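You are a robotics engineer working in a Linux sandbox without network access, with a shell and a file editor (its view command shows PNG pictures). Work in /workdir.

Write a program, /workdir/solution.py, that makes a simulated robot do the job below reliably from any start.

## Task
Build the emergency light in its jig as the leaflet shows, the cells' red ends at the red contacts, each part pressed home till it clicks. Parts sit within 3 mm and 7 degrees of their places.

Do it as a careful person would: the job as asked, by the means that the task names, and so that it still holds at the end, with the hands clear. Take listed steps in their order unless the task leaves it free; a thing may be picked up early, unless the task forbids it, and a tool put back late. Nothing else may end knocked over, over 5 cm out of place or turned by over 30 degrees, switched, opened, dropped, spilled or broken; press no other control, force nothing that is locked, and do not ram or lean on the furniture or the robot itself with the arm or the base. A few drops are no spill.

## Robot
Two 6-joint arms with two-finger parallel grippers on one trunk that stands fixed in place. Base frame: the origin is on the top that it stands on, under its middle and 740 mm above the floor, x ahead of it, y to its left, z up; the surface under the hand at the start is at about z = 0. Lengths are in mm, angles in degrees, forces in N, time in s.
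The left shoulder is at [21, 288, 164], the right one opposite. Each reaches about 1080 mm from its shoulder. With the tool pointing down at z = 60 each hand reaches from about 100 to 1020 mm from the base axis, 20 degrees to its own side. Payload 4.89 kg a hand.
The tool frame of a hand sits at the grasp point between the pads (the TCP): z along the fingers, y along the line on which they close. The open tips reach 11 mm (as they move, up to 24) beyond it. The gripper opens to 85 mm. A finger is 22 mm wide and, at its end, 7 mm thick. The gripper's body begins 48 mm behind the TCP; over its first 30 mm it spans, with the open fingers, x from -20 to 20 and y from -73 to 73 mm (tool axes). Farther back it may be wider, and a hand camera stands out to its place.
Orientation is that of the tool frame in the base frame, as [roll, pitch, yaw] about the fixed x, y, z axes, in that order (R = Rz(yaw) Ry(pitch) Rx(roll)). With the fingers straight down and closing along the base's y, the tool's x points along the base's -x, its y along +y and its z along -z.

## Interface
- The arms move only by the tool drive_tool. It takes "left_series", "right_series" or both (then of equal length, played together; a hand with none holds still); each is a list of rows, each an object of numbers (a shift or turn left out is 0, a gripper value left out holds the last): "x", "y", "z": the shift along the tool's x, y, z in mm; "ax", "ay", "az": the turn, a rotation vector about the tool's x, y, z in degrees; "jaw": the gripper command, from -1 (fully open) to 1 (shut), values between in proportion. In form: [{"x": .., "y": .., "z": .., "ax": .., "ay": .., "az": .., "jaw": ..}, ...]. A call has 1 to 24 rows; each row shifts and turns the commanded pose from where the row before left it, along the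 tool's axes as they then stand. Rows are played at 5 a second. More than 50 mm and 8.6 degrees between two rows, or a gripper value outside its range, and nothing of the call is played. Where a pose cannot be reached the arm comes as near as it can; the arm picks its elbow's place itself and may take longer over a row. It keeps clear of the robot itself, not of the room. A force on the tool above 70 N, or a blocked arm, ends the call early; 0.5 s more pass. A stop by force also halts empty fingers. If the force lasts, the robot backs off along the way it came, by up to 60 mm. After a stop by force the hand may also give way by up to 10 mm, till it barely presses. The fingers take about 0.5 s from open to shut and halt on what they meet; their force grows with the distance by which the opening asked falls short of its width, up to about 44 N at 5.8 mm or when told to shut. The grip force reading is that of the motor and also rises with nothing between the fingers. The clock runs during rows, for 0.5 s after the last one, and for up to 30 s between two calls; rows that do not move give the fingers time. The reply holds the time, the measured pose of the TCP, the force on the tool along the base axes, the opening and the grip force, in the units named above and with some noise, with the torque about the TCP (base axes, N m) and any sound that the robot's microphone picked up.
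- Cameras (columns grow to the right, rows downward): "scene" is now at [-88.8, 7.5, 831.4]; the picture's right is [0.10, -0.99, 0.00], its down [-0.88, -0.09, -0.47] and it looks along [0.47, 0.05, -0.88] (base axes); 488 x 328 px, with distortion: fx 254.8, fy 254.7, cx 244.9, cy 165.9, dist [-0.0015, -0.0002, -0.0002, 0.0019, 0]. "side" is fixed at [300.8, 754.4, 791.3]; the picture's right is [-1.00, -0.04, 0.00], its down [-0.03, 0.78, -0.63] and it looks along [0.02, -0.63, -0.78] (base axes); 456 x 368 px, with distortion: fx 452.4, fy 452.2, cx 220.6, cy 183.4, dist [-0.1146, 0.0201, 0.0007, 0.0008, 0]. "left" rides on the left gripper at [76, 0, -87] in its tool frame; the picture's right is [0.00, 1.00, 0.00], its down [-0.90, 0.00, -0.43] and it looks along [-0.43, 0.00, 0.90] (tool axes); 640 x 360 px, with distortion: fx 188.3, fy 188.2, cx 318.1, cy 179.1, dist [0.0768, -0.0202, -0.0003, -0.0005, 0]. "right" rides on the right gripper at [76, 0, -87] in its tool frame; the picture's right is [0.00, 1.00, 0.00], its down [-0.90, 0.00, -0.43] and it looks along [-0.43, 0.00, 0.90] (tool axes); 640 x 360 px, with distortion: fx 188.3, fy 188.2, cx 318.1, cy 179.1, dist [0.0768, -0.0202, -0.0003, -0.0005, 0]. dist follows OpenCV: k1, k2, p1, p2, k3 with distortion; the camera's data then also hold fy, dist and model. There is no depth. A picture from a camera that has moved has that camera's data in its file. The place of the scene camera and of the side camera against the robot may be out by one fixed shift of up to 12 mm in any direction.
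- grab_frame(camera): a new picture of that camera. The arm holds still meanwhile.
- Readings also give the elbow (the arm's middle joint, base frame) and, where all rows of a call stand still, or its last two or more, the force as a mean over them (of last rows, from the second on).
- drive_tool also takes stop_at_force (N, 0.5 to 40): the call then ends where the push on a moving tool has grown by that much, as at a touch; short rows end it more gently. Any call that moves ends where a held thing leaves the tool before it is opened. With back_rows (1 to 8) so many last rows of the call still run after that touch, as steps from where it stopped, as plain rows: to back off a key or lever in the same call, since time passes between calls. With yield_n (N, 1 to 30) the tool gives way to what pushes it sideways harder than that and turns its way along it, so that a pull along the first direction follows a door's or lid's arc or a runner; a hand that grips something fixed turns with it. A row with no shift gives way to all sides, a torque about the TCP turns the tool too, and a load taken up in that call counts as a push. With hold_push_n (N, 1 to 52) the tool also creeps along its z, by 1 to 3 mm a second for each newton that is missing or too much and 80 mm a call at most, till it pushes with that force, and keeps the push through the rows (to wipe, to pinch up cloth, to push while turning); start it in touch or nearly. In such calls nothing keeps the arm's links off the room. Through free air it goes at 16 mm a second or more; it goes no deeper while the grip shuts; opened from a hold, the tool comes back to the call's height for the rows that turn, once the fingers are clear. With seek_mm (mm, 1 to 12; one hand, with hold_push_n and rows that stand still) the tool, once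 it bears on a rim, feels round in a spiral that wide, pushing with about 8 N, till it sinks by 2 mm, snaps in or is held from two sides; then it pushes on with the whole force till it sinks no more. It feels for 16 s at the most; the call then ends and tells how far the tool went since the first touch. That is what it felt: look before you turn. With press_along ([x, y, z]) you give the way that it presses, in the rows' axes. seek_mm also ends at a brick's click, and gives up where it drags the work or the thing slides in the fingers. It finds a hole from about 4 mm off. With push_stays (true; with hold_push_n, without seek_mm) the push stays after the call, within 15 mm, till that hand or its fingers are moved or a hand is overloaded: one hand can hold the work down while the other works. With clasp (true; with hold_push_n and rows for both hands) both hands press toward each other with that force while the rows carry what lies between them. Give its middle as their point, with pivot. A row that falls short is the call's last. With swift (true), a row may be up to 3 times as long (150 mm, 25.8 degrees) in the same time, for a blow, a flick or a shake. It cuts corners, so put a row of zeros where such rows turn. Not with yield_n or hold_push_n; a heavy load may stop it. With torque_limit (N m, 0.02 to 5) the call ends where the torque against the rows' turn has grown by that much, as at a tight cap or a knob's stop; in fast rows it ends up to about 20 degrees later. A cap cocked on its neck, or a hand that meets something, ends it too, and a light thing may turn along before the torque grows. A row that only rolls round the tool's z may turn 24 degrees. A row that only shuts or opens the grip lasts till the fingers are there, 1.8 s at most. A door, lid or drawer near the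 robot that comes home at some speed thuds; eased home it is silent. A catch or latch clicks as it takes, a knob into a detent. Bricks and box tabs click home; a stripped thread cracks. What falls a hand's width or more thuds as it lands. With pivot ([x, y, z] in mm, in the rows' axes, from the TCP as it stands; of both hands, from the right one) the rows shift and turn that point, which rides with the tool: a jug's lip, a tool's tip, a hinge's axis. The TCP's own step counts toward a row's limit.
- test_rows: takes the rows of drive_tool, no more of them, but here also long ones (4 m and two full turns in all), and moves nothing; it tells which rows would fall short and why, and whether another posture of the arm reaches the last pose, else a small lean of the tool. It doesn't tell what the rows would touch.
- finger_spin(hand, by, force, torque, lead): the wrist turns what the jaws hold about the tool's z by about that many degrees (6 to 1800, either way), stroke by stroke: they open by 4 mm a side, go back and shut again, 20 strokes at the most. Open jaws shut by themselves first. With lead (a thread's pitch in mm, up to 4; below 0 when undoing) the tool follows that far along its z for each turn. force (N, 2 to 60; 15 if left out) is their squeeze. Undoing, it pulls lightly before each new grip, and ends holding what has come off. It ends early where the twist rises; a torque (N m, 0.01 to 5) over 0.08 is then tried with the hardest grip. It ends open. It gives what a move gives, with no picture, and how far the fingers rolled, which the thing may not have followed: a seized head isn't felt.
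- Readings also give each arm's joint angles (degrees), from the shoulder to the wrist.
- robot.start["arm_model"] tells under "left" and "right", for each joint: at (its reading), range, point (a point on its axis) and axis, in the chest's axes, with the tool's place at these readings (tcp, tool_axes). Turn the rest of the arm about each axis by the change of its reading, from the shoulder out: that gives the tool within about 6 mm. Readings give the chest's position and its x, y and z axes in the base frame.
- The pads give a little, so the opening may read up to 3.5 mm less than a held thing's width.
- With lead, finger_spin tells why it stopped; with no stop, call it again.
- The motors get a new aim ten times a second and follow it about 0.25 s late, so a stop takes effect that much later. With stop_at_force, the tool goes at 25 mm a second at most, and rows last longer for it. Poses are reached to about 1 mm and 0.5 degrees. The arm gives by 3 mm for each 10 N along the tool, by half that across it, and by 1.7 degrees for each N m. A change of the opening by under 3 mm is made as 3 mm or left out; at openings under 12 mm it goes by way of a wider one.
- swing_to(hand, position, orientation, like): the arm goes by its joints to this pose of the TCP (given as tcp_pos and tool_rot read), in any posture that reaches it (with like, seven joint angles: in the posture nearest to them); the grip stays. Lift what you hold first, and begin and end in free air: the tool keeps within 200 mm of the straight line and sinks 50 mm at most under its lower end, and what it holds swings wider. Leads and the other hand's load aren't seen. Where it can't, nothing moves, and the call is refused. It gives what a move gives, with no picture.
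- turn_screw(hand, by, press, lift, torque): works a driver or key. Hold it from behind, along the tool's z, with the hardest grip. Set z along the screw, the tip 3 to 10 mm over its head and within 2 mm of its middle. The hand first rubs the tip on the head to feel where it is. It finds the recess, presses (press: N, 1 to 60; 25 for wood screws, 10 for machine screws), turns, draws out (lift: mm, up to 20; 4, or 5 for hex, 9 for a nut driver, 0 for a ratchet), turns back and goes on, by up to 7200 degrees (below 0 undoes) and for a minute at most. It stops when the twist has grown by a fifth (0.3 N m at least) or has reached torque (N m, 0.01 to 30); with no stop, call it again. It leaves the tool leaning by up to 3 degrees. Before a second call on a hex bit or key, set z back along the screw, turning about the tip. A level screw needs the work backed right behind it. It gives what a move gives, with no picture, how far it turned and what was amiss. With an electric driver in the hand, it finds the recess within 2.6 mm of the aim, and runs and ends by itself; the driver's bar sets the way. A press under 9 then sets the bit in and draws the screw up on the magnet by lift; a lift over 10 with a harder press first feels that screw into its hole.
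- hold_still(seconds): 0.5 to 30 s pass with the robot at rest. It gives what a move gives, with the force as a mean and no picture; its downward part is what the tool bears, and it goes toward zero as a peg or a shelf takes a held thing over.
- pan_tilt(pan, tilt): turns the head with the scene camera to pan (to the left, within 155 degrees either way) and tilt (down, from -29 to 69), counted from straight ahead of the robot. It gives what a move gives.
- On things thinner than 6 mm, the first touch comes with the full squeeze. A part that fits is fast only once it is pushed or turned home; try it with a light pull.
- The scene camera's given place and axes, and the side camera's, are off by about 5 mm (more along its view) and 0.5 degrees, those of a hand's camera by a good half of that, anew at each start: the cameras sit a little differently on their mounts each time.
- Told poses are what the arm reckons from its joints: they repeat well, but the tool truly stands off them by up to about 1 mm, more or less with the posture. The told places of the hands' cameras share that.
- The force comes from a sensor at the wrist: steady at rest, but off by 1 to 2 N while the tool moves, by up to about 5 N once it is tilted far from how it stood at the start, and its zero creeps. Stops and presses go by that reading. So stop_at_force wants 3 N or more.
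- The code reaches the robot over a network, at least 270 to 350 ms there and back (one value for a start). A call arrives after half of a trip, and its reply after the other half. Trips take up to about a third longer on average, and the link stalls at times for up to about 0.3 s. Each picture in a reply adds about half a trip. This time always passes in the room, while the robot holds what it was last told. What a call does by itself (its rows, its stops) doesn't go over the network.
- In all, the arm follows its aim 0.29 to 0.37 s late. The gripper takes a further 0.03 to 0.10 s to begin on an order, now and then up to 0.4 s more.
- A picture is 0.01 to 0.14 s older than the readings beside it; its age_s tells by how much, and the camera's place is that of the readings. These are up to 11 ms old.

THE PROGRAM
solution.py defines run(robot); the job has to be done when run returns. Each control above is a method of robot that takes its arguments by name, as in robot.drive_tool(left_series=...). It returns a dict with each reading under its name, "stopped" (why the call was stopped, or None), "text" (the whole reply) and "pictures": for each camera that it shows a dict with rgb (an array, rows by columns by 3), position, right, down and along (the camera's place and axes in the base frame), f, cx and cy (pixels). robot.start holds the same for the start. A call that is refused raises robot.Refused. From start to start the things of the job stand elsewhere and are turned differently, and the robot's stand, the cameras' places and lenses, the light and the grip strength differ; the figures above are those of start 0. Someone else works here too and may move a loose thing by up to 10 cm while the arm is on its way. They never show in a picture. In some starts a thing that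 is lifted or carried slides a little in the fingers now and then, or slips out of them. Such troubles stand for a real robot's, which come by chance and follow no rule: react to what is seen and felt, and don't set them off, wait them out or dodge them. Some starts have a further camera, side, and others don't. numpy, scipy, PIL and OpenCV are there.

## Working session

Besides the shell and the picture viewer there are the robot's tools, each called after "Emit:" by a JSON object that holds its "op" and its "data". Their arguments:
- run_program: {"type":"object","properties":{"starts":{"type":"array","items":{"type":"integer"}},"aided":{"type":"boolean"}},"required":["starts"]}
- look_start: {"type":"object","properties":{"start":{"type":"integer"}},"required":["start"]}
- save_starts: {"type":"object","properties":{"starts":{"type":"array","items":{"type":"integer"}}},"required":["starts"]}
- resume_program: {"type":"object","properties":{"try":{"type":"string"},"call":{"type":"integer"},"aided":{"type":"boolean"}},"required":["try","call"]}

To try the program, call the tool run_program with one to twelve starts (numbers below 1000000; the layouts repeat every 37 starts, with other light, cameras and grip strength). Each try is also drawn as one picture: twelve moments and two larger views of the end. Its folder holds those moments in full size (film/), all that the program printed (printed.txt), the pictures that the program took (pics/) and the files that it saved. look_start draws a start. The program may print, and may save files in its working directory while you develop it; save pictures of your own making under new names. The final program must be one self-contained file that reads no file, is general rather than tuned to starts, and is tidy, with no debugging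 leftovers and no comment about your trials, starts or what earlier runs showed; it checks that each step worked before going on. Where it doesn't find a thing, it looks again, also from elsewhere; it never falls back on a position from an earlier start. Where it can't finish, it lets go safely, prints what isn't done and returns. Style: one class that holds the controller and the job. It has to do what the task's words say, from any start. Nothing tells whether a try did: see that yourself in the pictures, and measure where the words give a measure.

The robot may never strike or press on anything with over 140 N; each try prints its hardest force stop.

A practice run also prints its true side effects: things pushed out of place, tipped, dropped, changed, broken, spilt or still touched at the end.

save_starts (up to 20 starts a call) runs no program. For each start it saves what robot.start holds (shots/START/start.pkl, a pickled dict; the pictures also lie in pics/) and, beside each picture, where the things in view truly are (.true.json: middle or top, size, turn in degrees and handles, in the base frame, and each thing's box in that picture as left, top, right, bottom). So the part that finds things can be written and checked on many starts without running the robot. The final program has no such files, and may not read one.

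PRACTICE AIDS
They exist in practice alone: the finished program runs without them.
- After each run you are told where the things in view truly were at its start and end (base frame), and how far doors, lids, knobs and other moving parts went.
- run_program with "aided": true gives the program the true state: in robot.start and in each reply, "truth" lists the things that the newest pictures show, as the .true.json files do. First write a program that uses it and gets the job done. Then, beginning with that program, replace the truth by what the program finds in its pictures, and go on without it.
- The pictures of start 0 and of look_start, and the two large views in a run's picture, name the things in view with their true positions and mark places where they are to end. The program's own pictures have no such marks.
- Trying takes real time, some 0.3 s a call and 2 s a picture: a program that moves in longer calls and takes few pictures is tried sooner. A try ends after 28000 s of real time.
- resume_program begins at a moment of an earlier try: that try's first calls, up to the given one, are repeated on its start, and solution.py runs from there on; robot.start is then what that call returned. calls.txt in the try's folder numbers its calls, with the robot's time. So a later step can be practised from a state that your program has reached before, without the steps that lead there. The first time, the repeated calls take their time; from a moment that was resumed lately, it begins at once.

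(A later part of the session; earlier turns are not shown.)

```bash
cd /workdir/dev; cat src/d_vision* src/d_find*
```

```text
    # ---- Pictures ----

    def look(self, hand):
        """Takes a picture with a hand's camera. The first ones with wide open fingers also serve to calibrate it."""
        picture = self.robot.grab_frame(camera=hand)['pictures'][hand]
        if self.width(hand) > 80 and len(self.calibrations[hand]) < 15:
            self.calibrate(self.view(hand, picture))
        return self.view(hand, picture)

    def view(self, hand, picture):
        """A hand camera's picture, freed of distortion and colour cast, with the robot's own parts marked in it."""
        K = np.array([[picture['f'], 0, picture['cx']], [0, picture['f'], picture['cy']], [0, 0, 1]])
        lens = K + np.diag([0, picture['fy'] - picture['f'], 0])
        height, width = picture['rgb'].shape[:2]
        grid = cv2.initUndistortRectifyMap(lens, np.array(picture['dist']), None, K, (width, height), cv2.CV_32FC1)
        rgb = cv2.remap(picture['rgb'].astype(np.float32), *grid, cv2.INTER_CUBIC, borderMode=cv2.BORDER_REPLICATE)
        told = np.eye(4)
        told[:3, :3] = Rotation.from_matrix(np.transpose([picture[axis] for axis in ('right', 'down', 'along')])).as_matrix()
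        told[:3, 3] = picture['position']
        view = Record(hand=hand, pose=told @ self.mount[hand], f=picture['f'], centre=K[:2, 2], light=rgb.mean(2),
                      tool=self.tcp(hand), width=self.width(hand))
        rays = np.dstack([*np.meshgrid(np.arange(1.5, width, 4) - K[0, 2], np.arange(1.5, height, 4) - K[1, 2]),
                          np.full((height // 4, width // 4), view.f)]) @ view.pose[:3, :3].T
        rays /= norm(rays, axis=2, keepdims=True)
        view.depth = cv2.resize(self.robot_depth(view, rays), (width, height), interpolation=cv2.INTER_NEAREST)
        view.depth[(abs(grid[0] - width / 2) > width / 2 - 1) | (abs(grid[1] - height / 2) > height / 2 - 1)] = 0
        for corners in gripper_solids(view.width):
            self.blank(view, apply(view.tool, corners))
        view.rgb = self.balanced(view, rgb, rays)
        r, g, b = cv2.split(cv2.GaussianBlur(view.rgb, (0, 0), .5))
        low, high = np.minimum(np.minimum(r, g), b), np.maximum(np.maximum(r, g), b)
        green = g - np.maximum(r, b)
        view.tones = np.stack([r - np.maximum(g, b), r - b, np.minimum(r, g) - b, green, green, low, 2 * r - b, -high])
        return view

    def robot_depth(self, view, rays):
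        """How far each ray runs before it meets an arm or the mast."""
        arms = [self.links(hand, self.posture(hand, self.tcp(hand)))[1][0] for hand in (view.hand, OTHER[view.hand])]
        other = hand_spheres(self.width(OTHER[view.hand]))
        spheres = np.vstack([arms[0][:28], arms[1], MAST, np.c_[apply(self.tcp(OTHER[view.hand]), other[:, :3]), other[:, 3]]])
        to = (spheres[:, :3] - view.pose[:3, 3]).astype(np.float32)
        along = rays.astype(np.float32) @ to.T
        inside = along ** 2 - (to ** 2).sum(1) + (spheres[:, 3].astype(np.float32) + 4) ** 2
        return np.where((inside > 0) & (along > 0), along - np.sqrt(abs(inside)), 1e4).min(2).astype(np.float32)

    def balanced(self, view, rgb, rays):
        """Takes the camera's colour cast and the shadows out of a picture by what it shows of the mat."""
        small = cv2.resize(rgb, rays.shape[1::-1], interpolation=cv2.INTER_AREA) + 1
        reach = view.pose[2, 3] / np.maximum(-rays[..., 2], 1e-3)
        mat = self.on_mat(view.pose[:3, 3] + rays * reach[..., None]) & (view.depth[2::4, 2::4] > reach)
        if view.hand not in self.cast:
            blue = small[mat & (small[..., 2] > 1.25 * small[..., 0])]
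            self.cast[view.hand] = np.median(blue / blue[:, 2:], axis=0) / MAT
        small /= self.cast[view.hand]
        mat &= abs(small / small[..., 2:] - MAT).max(2) < .1
        usual = np.median(small[mat, 2]) if mat.sum() > 50 else np.median(small)
        weight = mat * np.float32(1)
        level = (cv2.GaussianBlur(small[..., 2] * weight, (0, 0), 5) + .01 * usual) / (cv2.GaussianBlur(weight, (0, 0), 5) + .01)
        return (rgb / self.cast[view.hand] / cv2.resize(level, rgb.shape[1::-1])[..., None]).astype(np.float32)

    def on_mat(self, points):
        """Which points lie over the mat; before the jig is found, over the part of it straight ahead."""
        if self.housing is None:
            return (abs(points[..., 0] - 380) < 280) & (abs(points[..., 1]) < 510)
        offset = points - self.housing[:3, 3]
        return (abs(offset[..., 0] + 20) < 385) & (abs(offset[..., 1] - 10) < 595)

    @staticmethod
    def project(view, points):
        q = (points - view.pose[:3, 3]) @ view.pose[:3, :3]
        return view.centre + view.f * q[..., :2] / np.maximum(q[..., 2:], 1.), q[..., 2]

    def blank(self, view, corners):
        """Marks the part of a picture that a convex solid takes up."""
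        points = np.vstack([corners[:, None] + (corners[None] - corners[:, None]) * t for t in (0, .1, .2, .35, .5)]).reshape(-1, 3)
        pixels, depth = self.project(view, points)
        if (depth > 10).sum() > 2:
            cv2.fillConvexPoly(view.depth, cv2.convexHull(pixels[depth > 10].round().astype(np.int32)), 0.)

    def in_sight(self, view, points, border=3):
        pixels, depth = self.project(view, points)
        inside = (depth > 20) & (pixels > border).all(-1) & (pixels < np.array(view.depth.shape[::-1]) - 1 - border).all(-1)
        at = np.where(inside[..., None], pixels, 0).round().astype(int)
        return inside & (view.depth[at[..., 1], at[..., 0]] > norm(points - view.pose[:3, 3], axis=-1))

    # ---- Fitting models to pictures ----

    def contour(self, view, shape, T):
        """Where the solids of a model at pose T should show their outlines: points, outward normals, colours, lengths."""
        eye = apply(inv(T), view.pose[:3, 3])
        height = shape.planes[:, :3] @ eye + shape.planes[:, 3]
        rim = np.flatnonzero((height[shape.faces[:, 0]] > 0) != (height[shape.faces[:, 1]] > 0))
        rim = rim[self.in_sight(view, apply(T, shape.points[rim]))]
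        points, solid = shape.points[rim], shape.solid[rim]
        normals = np.cross(shape.steps[rim], points - eye)
        lengths = norm(normals, axis=1) / norm(points - eye, axis=1) ** 2 * view.f
        normals *= (np.sign(((points - shape.middles[solid]) * normals).sum(1)) / (norm(normals, axis=1) + 1e-9))[:, None]
        enter = pierce(shape, eye, points + .6 * normals)
        first, colours = enter.min(1, initial=np.inf), shape.colours[solid]
        shown = np.isinf(first) | ((first > 1 - 1.5 / norm(points - eye, axis=1)) & (shape.colours[enter.argmin(1)] != colours))
        return apply(T, points[shown]), normals[shown] @ T[:3, :3].T, colours[shown], lengths[shown]

    def edges(self, view, points, normals, colours, reach):
        """For outline points: how many pixels farther out the picture has that edge, and how strongly."""
        pixels, depth = self.project(view, points)
        outward = normals @ view.pose[:3, :2]
        scale = norm(outward, axis=1)
        steps = np.arange(-np.ceil(reach) - 1.5, np.ceil(reach) + 1.6, .5)
        at = pixels[:, None] + (outward / scale[:, None])[:, None] * steps[:, None]
        rows = np.clip(at[..., 1], 0, view.depth.shape[0] - 1) + view.depth.shape[0] * colours[:, None]
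        tone = cv2.remap(view.tones.reshape(-1, view.depth.shape[1]), at[..., 0].astype(np.float32), rows.astype(np.float32),
                         cv2.INTER_LINEAR, borderMode=cv2.BORDER_REPLICATE)
        drop = (tone[:, :-4] + tone[:, 1:-3] - tone[:, 3:-1] - tone[:, 4:]) / 2
        steps = steps[2:-2]
        peaks = np.where((drop[:, 1:-1] >= drop[:, :-2]) & (drop[:, 1:-1] > drop[:, 2:]), drop[:, 1:-1], 0)
        best = 1 + (np.sqrt(np.maximum(peaks, 0)) / (1 + (steps[1:-1] / reach) ** 2)).argmax(1)
        a, b, c = (drop[np.arange(len(drop)), best + i] for i in (-1, 0, 1))
        offset = steps[best] + np.clip(.25 * (c - a) / np.maximum(2 * b - a - c, 1e-6), -.25, .25)
        strength = np.clip(peaks[np.arange(len(drop)), best - 1] / CONTRAST[colours], 0, 1)
        return offset, strength, normals * (view.f / depth / scale)[:, None]

    def fit(self, views, shape, T, spread, reach=(5, 4, 3, 2, 1.5, 1.5), frame=None):
        """Moves a model from pose T till its outlines lie on the edges in the pictures.

        `spread` tells how far it may be expected to be off, in shifts along and turns about the axes of `frame`.
        The result has the pose, the length in pixels of the outline that was expected, the share of it that was found
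        (support) and a measure of both together (evidence).
        """
        frame = pose(*T[:3, 3]) if frame is None else frame
        spread, total = np.r_[spread[:3], np.radians(spread[3:])], np.zeros(6 + len(PALETTE))
        for width in reach:
            rows, offsets, weights, expected = [], [], [], 1e-6
            for view in views:
                points, normals, colours, lengths = self.contour(view, shape, T)
                if len(points):
                    offset, strength, gain = self.edges(view, points, normals, colours, width)
                    motion = np.c_[gain @ frame[:3, :3], np.cross(points - frame[:3, 3], gain) @ frame[:3, :3]] * spread
                    rows.append(np.c_[motion, BLOOM * np.eye(len(PALETTE))[colours]])
                    offsets.append(offset)
                    weights.append(strength * lengths)
                    expected += lengths.sum()
            if not rows:
                return Record(pose=T, support=0., expected=0., evidence=0.)
            J, offsets, weights, change = np.vstack(rows), np.concatenate(offsets), np.concatenate(weights), 0 * total
            for tolerance in (width, width / 2, width / 3):
                w = weights / (1 + ((offsets - J @ change) / tolerance) ** 2) ** 2
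                change = np.linalg.solve(J.T @ (J * w[:, None]) + np.eye(len(total)), J.T @ (w * offsets) - total)
            total[:6] += change[:6]
            T = frame @ screw(change[:6] * spread) @ inv(frame) @ T
        found = weights @ np.exp(-(offsets - J @ change) ** 2 / 1.2)
        return Record(pose=T, support=found / expected, expected=expected, evidence=found - expected / 4)

    def calibrate(self, view):
        """Finds how a camera truly sits on its hand from the light strips along the two finger pads."""
        tip, half = tip_reach(view.width), view.width / 2
        strips = model([block(0, (11.3, side * (half + 3.8), tip - 18.4), (.1, 5.15, 37)) for side in (-1, 1)], 1.)
        lower = strips.points[:, 2] < tip - 13
        for name in ('points', 'steps', 'solid', 'faces'):
            setattr(strips, name, getattr(strips, name)[lower])
        shades = np.log(cv2.GaussianBlur(view.light, (0, 0), .6) + 12)
        plain = Record(**{**vars(view), 'tones': shades[None] * CONTRAST[0] / .15, 'depth': np.full_like(view.depth, 1e4)})
        fits = [self.fit([plain], strips, shifted(view.tool, view.pose[:3, :3] @ offset), (8, 8, 8, .01, .01, .2), frame=view.pose)
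                for offset in itertools.product((-4, 0, 4), (-4, 0, 4), (-4, 4))]
        best = max(fits, key=lambda fit: fit.support)
        if best.support > .6:
            T = self.mount[view.hand] @ inv(view.pose) @ view.tool @ inv(best.pose) @ view.pose
            self.calibrations[view.hand].append(np.r_[T[:3, 3], Rotation.from_matrix(T[:3, :3]).as_rotvec()])
            self.mount[view.hand] = screw(np.median(self.calibrations[view.hand], axis=0))

    # ---- Finding things ----

    def sharpness(self, view, points):
        """How well a picture shows points on the bench: pixels per mm, less at a slant, 0 where they are hidden."""
        eye = view.pose[:3, 3]
        shown = self.in_sight(view, points)
        for T, screen in ((self.housing, SHELL), (self.leaflet, LEAFLET)):
            if T is not None:
                shown[shown] = pierce(screen, apply(inv(T), eye), apply(inv(T), points[shown]))[:, 0] > 1
        return shown * view.f / np.maximum(self.project(view, points)[1], 20) * (eye[2] - points[..., 2]) / norm(points - eye, axis=-1)

    @staticmethod
    def grid(middle, half, step, height):
        axes = [m + np.arange(-h, h + step / 2, step) for m, h in zip(middle, half)]
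        return np.dstack(np.meshgrid(*axes, [height], indexing='ij'))

    def chart(self, views, middle, half, step, height=10.):
        """The bench from above, from the best view of each place: how like each colour it looks there."""
        places = self.grid(middle, half, step, height)
        total, weight = 1e-20 * MAT, 1e-20
        for view in views:
            steepness = (view.pose[2, 3] - height) / norm(places - view.pose[:3, 3], axis=2)
            share = (self.sharpness(view, places) * steepness)[..., None] ** 8
            total = total + share * cv2.remap(view.rgb, self.project(view, places)[0].astype(np.float32), None, cv2.INTER_LINEAR)
            weight = weight + share
        shades = np.where(weight > 1e-15, likeness(np.float32(total / weight)), np.float32(.25))
        return Record(views=views, places=places, step=step, likeness=shades * self.on_mat(places)[..., None])

    @staticmethod
    def claim(chart, T, size, margin=2.):
        """Takes the ground under a box out of a chart."""
        corners = apply(T, block(0, (0, 0, 0), np.add(size, 2 * margin))[1])[:, :2]
        cells = ((corners - chart.places[0, 0, :2]) / chart.step).round().astype(np.int32)[:, ::-1]
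        mask = cv2.fillConvexPoly(np.zeros(chart.places.shape[:2], np.uint8), cv2.convexHull(cells), 1)
        chart.likeness[mask > 0] = 0

    @staticmethod
    def stencil(shape, rest, step):
        """Weights for each colour that reward the top view of a model and mark down its main colour round it."""
        radius = int(norm(apply(rest, shape.points)[:, :2], axis=1).max() / step) + 4
        ticks = np.arange(-2 * radius, 2 * radius + 1) * step / 2
        ground = np.dstack(np.meshgrid(ticks, ticks, [0.], indexing='ij'))
        enter = np.array([pierce(shape, apply(inv(rest), UP * 1e5), apply(inv(rest), row)) for row in ground])
        covered, low = np.isfinite(enter.min(2)), np.isfinite(enter.min(2)) & (enter.min(2) > 1 - 45 / 1e5)
        colours = shape.colours[enter.argmin(2)]
        masks = {colour: low & (colours == colour) for colour in np.unique(colours[low])}
        shares = {colour: np.sqrt(mask.sum()) for colour, mask in masks.items()}
        weights = {colour: masks[colour] / (share * sum(shares.values())) for colour, share in shares.items()}
        gap = cv2.distanceTransform(np.uint8(~low), cv2.DIST_L2, 3)
        ring = ~covered & (gap > 1) & (gap < 6)
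        main = max(shares, key=shares.get)
        weights[main] = weights[main] - .8 * ring / ring.sum()
        return radius, {colour: cv2.blur(np.float32(4 * w), (2, 2)) for colour, w in weights.items()}

    def matches(self, chart, shape, rest, span, count):
        """The poses at which a model that lies as `rest` says agrees best with a chart, with their scores and the search's step."""
        length, extent = 2 * norm(apply(rest, shape.points)[:, :2], axis=1).max(), np.ptp(apply(rest, shape.points)[:, :2], axis=0)
        every = int(length / chart.step / 50) + 1
        step, places = chart.step * every, chart.places[every // 2::every, every // 2::every]
        radius, weights = self.stencil(shape, rest, step)
        maps = {c: cv2.blur(np.float32(chart.likeness[..., c]), (every, every))[every // 2::every, every // 2::every] for c in weights}
        yaws = np.linspace(0, span, int(np.radians(span) * length / step / 3) + 1, endpoint=False)
        scores = np.zeros((len(yaws), *places.shape[:2]), np.float32)
        for score, yaw in zip(scores, yaws):
            turn = cv2.getRotationMatrix2D((2 * radius, 2 * radius), yaw, .5) - [[0, 0, radius], [0, 0, radius]]
            for colour, weight in weights.items():
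                score += cv2.filter2D(maps[colour], -1, cv2.warpAffine(weight, turn, (2 * radius + 1,) * 2), borderType=cv2.BORDER_CONSTANT)
        for _ in range(count):
            k, i, j = np.unravel_index(scores.argmax(), scores.shape)
            if scores[k, i, j] < .12:
                return
            yield float(scores[k, i, j]), pose(*places[i, j, :2], 0, yaws[k]) @ rest, step
            alike = abs((yaws - yaws[k] + span / 2) % max(span, 1) - span / 2) < 50
            near = (abs((places - places[i, j]) @ pose(yaw=yaws[k])[:3, :2]) < np.maximum(.6 * extent, 2.5 * step)).all(2)
            scores[alike[:, None, None] & near] = 0

    def finds(self, chart, shape, rests, count):
        """Fits of a model to the pictures of a chart, begun at its best matches there; the most convincing first."""
        fits = []
        for rest, span in rests:
            for score, T, step in self.matches(chart, shape, rest, span, count):
                probes = apply(T, shape.points[::len(shape.points) // 12]) * (1, 1, 0) + UP * 26
                worth = [np.median(self.sharpness(view, probes)) for view in chart.views]
                views = [chart.views[i] for i in np.argsort(worth)[-3:] if worth[i] >= .65 * max(worth)]
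                reach = np.geomspace(max(4., (1.2 * step + 6) * max(worth)), 1.5, 6)
                spread = (6, 6, .01, .01, .01, 10 if span else .01)
                tries = [self.fit([view], shape, T, spread, reach).pose for view in views]
                fit = max((self.fit(views, shape, P, spread, (3, 2, 1.5)) for P in tries), key=lambda fit: fit.support)
                fit.merit = score + fit.support * (fit.support > .35)
                fits.append(fit)
        return sorted(fits, key=lambda fit: -fit.merit)

    def pick_out(self, chart, name, count, more=()):
        """Picks up to so many loose things of a kind from a chart and further fits, and takes them out of the chart."""
        kind, found, disturbed = KINDS[name], [], name in self.disturbed
        rests = [(T, kind.span) for T in kind.rests] + [(T, max(kind.span, 180)) for T in kind.tumbles if disturbed]
        fits = [*self.finds(chart, kind.shape, rests, 3 * count + 2 + 4 * disturbed), *more]
        for fit in fits:
            fit.merit /= 1 + sum(other == name and norm(place - fit.pose[:2, 3]) < 15 for other, place in self.mirages)
        for fit in sorted(fits, key=lambda fit: -fit.merit):
            spots = self.outline(kind, fit.pose)
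            if (len(found) < count and fit.merit > (.25 if disturbed else .7) and (not disturbed or self.has_room(name, fit.pose))
                    and all(self.box_gaps(spots, (inv([other.pose]), kind.size / 2)).min() > -3 for other in found)):
                found.append(fit)
                if fit.merit > .7:
                    self.claim(chart, fit.pose, kind.size)
        return found

    def has_room(self, name, T):
        """Whether a part can be at pose T without lying inside the bench, the jig, the leaflet or a loose thing of another kind."""
        boxes = self.obstacles([thing for thing in self.things if thing.seated or thing.name == name], [])
        return T[2, 3] > 3 and self.box_gaps(np.r_[T[:3, 3], 0], boxes).min() > -2.5

    def strange(self, view, others):
        """How like each colour the pixels look, except where the jig, the work or other things account for that colour."""
        solids = placed(self.housing, self.assembly.solids + [block(RED, T[:3, 3], size) for T, size in JIG_BOXES])
        solids += [solid for thing in others for solid in placed(thing.pose, KINDS[thing.name].shape.solids)]
        known, shades = np.full(view.depth.shape, len(PALETTE), np.uint8), likeness(view.rgb)
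        for colour, corners in sorted(solids, key=lambda solid: solid[1][:, 2].mean()):
            pixels, depth = self.project(view, corners)
            if depth.min() > 10:
                cv2.fillConvexPoly(known, cv2.convexHull(pixels.round().astype(np.int32)), colour)
        saturation = np.ptp(view.rgb, axis=2, keepdims=True) / (view.rgb.max(2, keepdims=True) + .15)
        shades[..., :WHITE] = np.clip(saturation * 8 - 1.2, 0, 1) * np.clip(shades[..., :WHITE] * 4 - 1, 0, 1)
        for colour in range(len(PALETTE)):
            shades[cv2.dilate(np.uint8(known == colour), np.ones((5, 5))) > 0, colour] = 0
        return shades

    def tint(self, views, shape, T):
        """How well pictures agree with the colours of a model at pose T, from 0 to 1."""
        points = shape.points[::len(shape.points) // 60]
        points = points + (shape.middles[shape.solid[::len(shape.points) // 60]] - points) * .4
        shares = []
        for view in views:
            shown = points[self.in_sight(view, apply(T, points))]
            colours = shape.colours[pierce(shape, apply(inv(T), view.pose[:3, 3]), shown).argmin(1)]
            columns, rows = self.project(view, apply(T, shown))[0].round().astype(int).T
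            shares += list(likeness(view.rgb[rows, columns])[np.arange(len(shown)), colours])
        return float(np.mean(shares)) if shares else 0.

    def search(self, name, views, middle, half, guesses, others=()):
        """Fits of a part that may lie at any height and slant in a region, the most convincing first."""
        kind, charts, starts = KINDS[name], [], [(.3, T) for T in guesses]
        step, shades = max(1.5, kind.size.max() / 25 if not kind.long else 3.), [self.strange(view, others) for view in views]
        for height in range(8, 56, 9):
            places = self.grid(middle, half, step, height)
            total, count = np.zeros((*places.shape[:2], len(PALETTE))), np.zeros((*places.shape[:2], 1))
            for view, shade in zip(views, shades):
                shown = self.in_sight(view, places)
                columns, rows = self.project(view, places[shown])[0].round().astype(int).T
                total[shown] += shade[rows, columns]
                count[shown] += 1
            charts.append(Record(places=places, step=step, likeness=total / np.maximum(count, 1)))
        for rest in kind.rests[:1] + kind.tumbles:
            found = [(score, shifted(T, UP * max(0., chart.places[0, 0, 2] - T[2, 3])))
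                     for chart in charts for score, T, _ in self.matches(chart, kind.shape, rest, 360, 4)]
            starts += sorted(found, key=lambda start: -start[0])[:10]
        return sorted((self.free_fit(name, views, T, score) for score, T in starts), key=lambda fit: -fit.merit)

    def free_fit(self, name, views, T, score=0.):
        """Fits a part that may lie at any slant. The fit counts for less if its colours are amiss, and for nothing without room."""
        kind = KINDS[name]
        slant = 3 if kind.long else 12
        fit = self.fit(views, kind.shape, T, (4, 4, 4, slant, slant, slant), (8, 6, 5, 4, 3, 2, 1.5, 1.5))
        if name == 'cell':
            fit.pose = fit.pose @ pose(roll=-np.degrees(np.arctan2(fit.pose[2, 1], fit.pose[2, 2])))
        trust = min(1., .3 + 1.5 * self.tint(views, kind.shape, fit.pose)) * self.has_room(name, fit.pose)
        fit.merit, fit.worth = (score + fit.support * (fit.support > .35)) * trust, fit.evidence * trust
        return fit

    def polish(self, name, views, fits):
        """Adds fits that begin at random poses round the best ones so far, and returns all with the worthiest first."""
        kind, chance = KINDS[name], np.random.default_rng(0)
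        scatter = np.r_[np.maximum(kind.size / 12, 3), np.minimum(.3, 14 / (kind.size[[1, 0, 0]] + kind.size[[2, 2, 1]] / 2))]
        scatter[5] = min(scatter[3:])
        for rank in (0, 1, 2, 3, 0, 0):
            fits = sorted(fits, key=lambda fit: -fit.worth)
            fits += [self.free_fit(name, views, fits[rank].pose @ screw(chance.normal(0, scatter))) for _ in range(10)]
        return sorted(fits, key=lambda fit: -fit.worth)

    def bench_chart(self, views, step=2.5):
        middle, half = ((380, 0), (280, 510)) if self.housing is None else (self.housing[:2, 3] + (-20, 10), (385, 595))
        return self.cleared(self.chart(views, middle, half, step))

    def cleared(self, chart):
        """A chart without the ground that the jig and the leaflet take up."""
        for T, boxes in ((self.housing, JIG_BOXES + HOUSING_BOXES), (self.leaflet, [(pose(), (192, 420, 1))])):
            for box, size in boxes if T is not None else ():
                self.claim(chart, T @ box, size)
        return chart
```

```bash
cd /workdir/dev; cat src/e_watch*
```

```text
    # ---- Keeping track of the bench ----

    def viewpoints(self, point, distance, way):
        """Hands and tool poses from which a hand camera sees a point from that far and about that way, easiest first."""
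        boxes, found = self.obstacles(floor=HEADROOM), []
        turns = [pose(yaw=yaw, pitch=tilt) @ DOWN for yaw in range(-150, 181, 30) for tilt in (-12, 5, 20, 35, 50)]
        poses = [shifted(T, point - T[:3, :3] @ (LENS + SIGHT * distance)) for T in turns]
        sights = np.array([np.linspace(point + UP * 10, apply(T, LENS), 12) for T in poses])
        for hand in HANDS:
            postures = np.array([self.posture(hand, T) for T in poses])
            room, body = self.clearance(hand, postures, 85., boxes, other=PARK[OTHER[hand]])
            screens = np.concatenate([self.links(hand, postures)[1][:, :28], np.tile(MAST, (len(poses), 1, 1))], 1)
            open_sight = (norm(sights[:, :, None] - screens[:, None, :, :3], axis=3) - screens[:, None, :, 3]).min((1, 2))
            far_side = max(0., SIDE[hand] * point[1])
            found += [(self.awkwardness(posture, gap) + abs(posture[5]) / 10 + far_side / 5
                       + (200 + 600 * norm(way[:2])) * (1 - way @ T[:3, :3] @ SIGHT) + 5 * max(0., 20 - sight), hand, T)
                      for T, posture, free, gap, sight in zip(poses, postures, room, body, open_sight) if free > 3 and gap > 5 and sight > 0]
        return [way[1:] for way in sorted(found, key=lambda way: way[0])]

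    def aim(self, point, distance, way=-UP):
        """Brings a hand's camera to look at a point from about that far, and returns its picture if it can get there."""
        for farther in (0, 60, 150):
            for hand, T in self.viewpoints(np.array(point, float), distance + farther, way)[:6]:
                self.park(OTHER[hand])
                if self.travel(hand, T, 85.):
                    return self.look(hand)

    def close_views(self, spots):
        """Close pictures from over some spots."""
        spots = sorted(spots, key=lambda spot: min(norm(spot - self.tcp(hand)[:3, 3]) for hand in HANDS))
        return list(filter(None, (self.aim(spot, 160.) for spot in spots)))

    def overview(self):
        """Looks over the bench from high up, finds the jig and the leaflet, and returns the pictures."""
        for hand in HANDS:
            self.park(hand)
            self.grip(hand, 85.)
        views = [self.look(hand) for hand in HANDS]
        self.leaflet = None
        for point in ((330, 0, 0), (450, 200, 0), (450, -200, 0), None):
            if self.housing is None:
                fits = self.finds(self.bench_chart(views), self.assembly, [(pose(), 360)], 4)
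                self.housing = fits[0].pose if fits and fits[0].support > .35 and fits[0].merit > .7 else None
            fits = self.finds(self.bench_chart(views), LEAFLET, [(pose(), 360)], 4)
            fits = [fit for fit in fits if fit.pose[0, 0] > .5 and fit.support > .35 and fit.merit > .7]
            if self.housing is not None and fits:
                self.leaflet = fits[0].pose
                return views
            if point:
                views += filter(None, [self.aim(point, 420)])
        raise self.Setback(f'the {"housing" if self.housing is None else "leaflet"} is not to be seen')

    def check_leaflet(self):
        """Makes sure with a parked hand's camera that the leaflet still stands where the arms expect it."""
        for hand in [hand for hand in HANDS if self.parked(hand)]:
            fit = self.fit([self.look(hand)], LEAFLET, self.leaflet, (4, 4, .01, .01, .01, 1))
            if fit.expected > 100 and fit.support > .4 and norm(fit.pose[:3, 3] - self.leaflet[:3, 3]) < 8:
                return
        self.overview()

    def look_round(self, views, need, distance):
        """Adds pictures to a list till they show all the open bench at least that sharply."""
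        spots = self.housing[:3, 3] + [(x, y, 10) for x in range(-340, 320, 30) for y in range(-570, 571, 30)]
        bases = [self.base[hand] for hand in HANDS] + [np.zeros(3)]
        inside = self.box_gaps(np.c_[spots, 0 * spots[:, 0]], self.obstacles(self.things)).min(1) < 5
        spots = spots[~inside & (np.min([norm(spots[:, :2] - base[:2], axis=1) for base in bases], axis=0) > 85) & (spots[:, 0] > -20)]
        for view in views:
            spots = spots[self.sharpness(view, spots) < need]
        while len(spots) > 8:
            near = norm(spots[:, None] - spots, axis=2) < distance / 2.5
            point = spots[near[near.sum(1).argmax()]].mean(0)
            view = self.aim(point, distance)
            spots = spots[(norm(spots - point, axis=1) > distance / 4 + norm(spots - point, axis=1).min())]
            if view:
                views.append(view)
                spots = spots[self.sharpness(view, spots) < need]

    def take_stock(self, views, fallen):
        """Finds all loose things anew, in the pictures or among fits of fallen parts, and tells whether each of them was seen for sure."""
        chart, before, sure = self.bench_chart(views), self.things, True
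        self.things = [thing for thing in before if thing.seated]
        for name, kind in KINDS.items():
            wanted = kind.count - sum(thing.name == name for thing in self.things)
            fits = self.pick_out(chart, name, wanted, fallen[name]) if wanted else []
            sure &= sum(fit.merit > .9 for fit in fits) == wanted
            for fit in fits:
                same = [old for old in before if old.name == name and not old.seated and norm(old.pose[:2, 3] - fit.pose[:2, 3]) < 6]
                self.things.append(same[0] if same else Record(name=name, pose=fit.pose, flat=True, seated=False, failed=set(), attempts=0))
        return sure

    def survey(self, closely):
        """Looks over the bench, more closely each time, till all that lies on it or has fallen into the housing has been found."""
        views, fallen = self.overview(), {name: [] for name in KINDS}
        close = self.close_views(apply(self.housing, [(0, y, 24) for y in ((-122, -40, 40, 122) if self.disturbed else (-122, 122))]))
        self.sight_housing(close, pose(z=12), (3, 3, 1, .2, .2, 1))
        views += close
        for name in self.disturbed:
            fallen[name] += self.search(name, close, self.housing[:2, 3], (75, 195), self.guesses(name))[:1]
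        for long in [t for t in self.things if closely and KINDS[t.name].long and not t.seated and t.name not in self.disturbed]:
            close = self.close_views(apply(long.pose, [(0, y, 10) for y in (-120, -40, 40, 120)]))
            for name in self.disturbed:
                fallen[name] += self.search(name, close, long.pose[:2, 3], abs(long.pose[:2, :2]) @ (50, 170), [], [long])[:1]
        for need, distance in ((.25, 300), (.45, 220)):
            self.look_round(views, need, distance)
            if self.take_stock(views, fallen) and not closely:
                break
        self.surveyed = True

    def guesses(self, name):
        """Poses in the housing at which a part that has been let go may well be: where it was last, or in an empty seat."""
        seats = [self.housing @ pose(*place) for other, place in STEPS if other == name]
        known = [thing for thing in self.things if thing.name == name]
        return ([thing.pose for thing in known if not thing.seated and self.over_housing(thing.pose)]
                + [shifted(T, UP * KINDS[name].caught / 2) for T in seats[sum(thing.seated for thing in known):]])

    def over_housing(self, T):
        return bool((abs(apply(inv(self.housing), T[:3, 3])[:2]) < (45, 170)).all())

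    @staticmethod
    def settle(thing, T):
        """Notes where a thing was seen, turned as nearly as it was known before."""
        turned = [T @ pose(yaw=turn) for turn in KINDS[thing.name].turns]
        thing.pose = max(turned, key=lambda P: np.trace(P[:3, :3].T @ thing.pose[:3, :3]))

    def doubt(self, thing):
        """Makes later searches slower to believe in a part at this place."""
        self.mirages.append((thing.name, thing.pose[:2, 3]))

    def choose(self, name, place):
        """The loose part of a kind to try next; one that has fallen into the housing comes first."""
        things = [thing for thing in self.things if thing.name == name and not thing.seated]
        if not things:
            raise self.Setback(f'no {name} is to be seen')
        return min(things, key=lambda thing: (not self.over_housing(thing.pose), thing.attempts, norm(thing.pose[:3, 3] - place)))

    def refit(self, views, thing):
        """Fits a loose thing to pictures; False if it is not where it was."""
        kind = KINDS[thing.name]
        if thing.flat:
            starts = [shifted(thing.pose, UP * (rest[2, 3] - thing.pose[2, 3])) for rest in kind.rests]
            fits = [self.fit(views, kind.shape, T, (3, 3, .01, .01, .01, 4 if kind.span else .01)) for T in starts]
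        else:
            fits = [self.fit(views, kind.shape, thing.pose, (2, 2, 1, 2, 2, 2))]
        fit = max(fits, key=lambda fit: fit.support)
        if fit.support < (.42 if thing.flat else .25) or fit.expected < 20:
            return False
        self.settle(thing, fit.pose)
        return True

    def inspect(self, thing, again=True):
        """Looks closely at a part, to see just how it and its neighbours lie."""
        kind, disturbed = KINDS[thing.name], thing.name in self.disturbed
        spots = apply(thing.pose, [(0, -120, 0), (0, 120, 0)] if kind.long else [(0, 0, 0)])
        views, before = self.close_views(spots), thing.pose[:3, 3]
        for yaw in (0, 120, 240) * disturbed:
            views += filter(None, [self.aim(before, 160., -pose(yaw=yaw, pitch=32)[:3, 2])])
        thing.views = views
        others = [t for t in self.things if t is not thing and not t.seated]
        for other in others:
            probes = self.outline(KINDS[other.name], other.pose)[:, :3] + UP * 12
            self.refit([view for view in views if self.sharpness(view, probes).min() > .7], other)
        if views and not (self.find_fallen if disturbed else self.find_lying)(thing, views, others):
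            self.doubt(thing)
            raise self.Setback(f'the {thing.name} is not where it was')
        if again and norm(thing.pose[:3, 3] - before) > 45:
            self.inspect(thing, False)
        elif views and thing.name == 'grommet' and thing.flat:
            self.find_top(thing, [*views, self.look(views[-1].hand)])

    def find_lying(self, thing, views, others):
        """Finds a part that lies as it should near where it was."""
        kind = KINDS[thing.name]
        chart = self.cleared(self.chart(views, thing.pose[:2, 3], [norm(kind.size) / 2 + 25] * 2, max(1., kind.size.max() / 100)))
        for other in others:
            if other.name == thing.name:
                self.claim(chart, other.pose, kind.size, -2.)
        for fit in self.pick_out(chart, thing.name, 1):
            self.settle(thing, fit.pose)
            return self.refit(views, thing)
        return False

    def find_fallen(self, thing, views, others):
        """Finds a part near where it was, however it has come to lie."""
        kind = KINDS[thing.name]
        fits = self.search(thing.name, views, thing.pose[:2, 3], [norm(kind.size) / 2 + 25] * 2, [thing.pose], others)
        fits = [fit for fit in self.polish(thing.name, views, fits) if fit.support > .35 and fit.worth > 0]
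        if not fits:
            return False
        thing.pose, thing.flat = fits[0].pose, False
        starts = [T for fit in fits[:6] if not self.over_housing(fit.pose) for T in self.resting(kind, fit.pose)]
        if starts:
            still = max((self.fit(views, kind.shape, T, (3, 3, .01, .01, .01, 4)) for T in starts), key=lambda fit: fit.evidence)
            flat = self.lean(kind, still.pose) < 1
            alone = self.box_gaps(self.outline(kind, still.pose), self.obstacles([thing]))[:, :-1].min() > 0
            if still.evidence > fits[0].evidence * (.55 if flat and alone else .85):
                thing.pose, thing.flat = still.pose, flat
        return True

    @staticmethod
    def resting(kind, T):
        """The poses near T in which a part lies still on the bench."""
        for rest in kind.rests + kind.tumbles:
            up = max((T[:3, :3] @ (rest @ pose(yaw=turn))[2, :3] for turn in kind.turns), key=lambda up: up[2])
            if up[2] > .9 and T[2, 3] < rest[2, 3] + 10:
                axis = np.cross(up, UP)
                P = screw(np.r_[0, 0, 0, axis / (norm(axis) + 1e-9) * np.arccos(min(up[2], 1))]) @ T
                P[:3, 3] = *T[:2, 3], rest[2, 3]
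                yield P

    def find_top(self, grommet, views):
        """Tells the top of a lying grommet from its other sides by the pale boss, which sits off the middle of its face."""
        def paleness(T):
            spots = apply(T, np.c_[radii * np.cos(angles), np.full(len(radii), 6.8 * np.sign(T[2, 1])), 1.4 + radii * np.sin(angles)])
            shades = [cv2.remap(view.rgb[..., 0], self.project(view, spots)[0].astype(np.float32)[None], None, cv2.INTER_LINEAR)[0] for view in views]
            return np.mean(shades, axis=0) @ np.sign(5.3 - radii)

        radii, angles = np.repeat([3.9, 4.6, 6., 6.7], 36), np.radians(np.arange(144) * 10)
        fits = [self.fit(views, KINDS['grommet'].shape, grommet.pose @ pose(pitch=turn), (3, 3, .01, .01, .01, 4)) for turn in (0, 90, 180, 270)]
        grommet.pose = max(fits, key=lambda fit: paleness(fit.pose) + 20 * fit.support).pose

    def locate(self, thing, hand):
        """Takes a last look at a part that the fingers are about to take."""
        view, before = self.look(hand), thing.pose
        if not self.refit([view], thing) or norm(thing.pose[:2, 3] - before[:2, 3]) > 7:
            raise self.Setback(f'the {thing.name} has moved')
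        thing.pose = before
        self.refit([view, *thing.views], thing)

    def sight_load(self, seat=None):
        """Sees how the held part lies in the fingers and, over a seat, just where that seat is."""
        load = self.load
        view, kind = self.look(load.hand), KINDS[load.thing.name]
        T = view.tool @ load.held
        frame = shifted(view.tool, T[:3, 3] - view.tool[:3, 3])
        fit = self.fit([view], kind.shape, T, (.01, .3, .01, .01, .01, .1) if kind.long else (1.2, .3, .4, .1, .7, .2), frame=frame)
        if fit.support > .4:
            load.held = inv(view.tool) @ fit.pose
        if seat is not None:
            for _, corners in kind.shape.solids:
                self.blank(view, apply(view.tool @ load.held, corners + 1.5 * np.sign(corners - corners.mean(0))))
            self.sight_housing([view], seat)

    def sight_housing(self, views, seat, spread=(.7, .7, .7, .2, .2, .2)):
        """Corrects the housing's place so that a seat in it is where pictures show it."""
        fit = self.fit(views, self.assembly, self.housing, spread, (4, 3, 2, 1.5, 1.5), self.housing @ seat)
        if fit.support > .35 and fit.expected > 150:
            turned = pose(yaw=np.degrees(np.arctan2(fit.pose[1, 0], fit.pose[0, 0])))
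            self.housing = shifted(turned, ((fit.pose - turned) @ seat)[:3, 3] * (1, 1, 0))

    def confirm(self, thing, seat, hand):
        """Whether a picture shows a part in its seat."""
        return self.fit([self.look(hand)], KINDS[thing.name].shape, self.housing @ seat, (1, 1, .5, .2, .2, .5), (3, 2, 1.5)).support > .3
```

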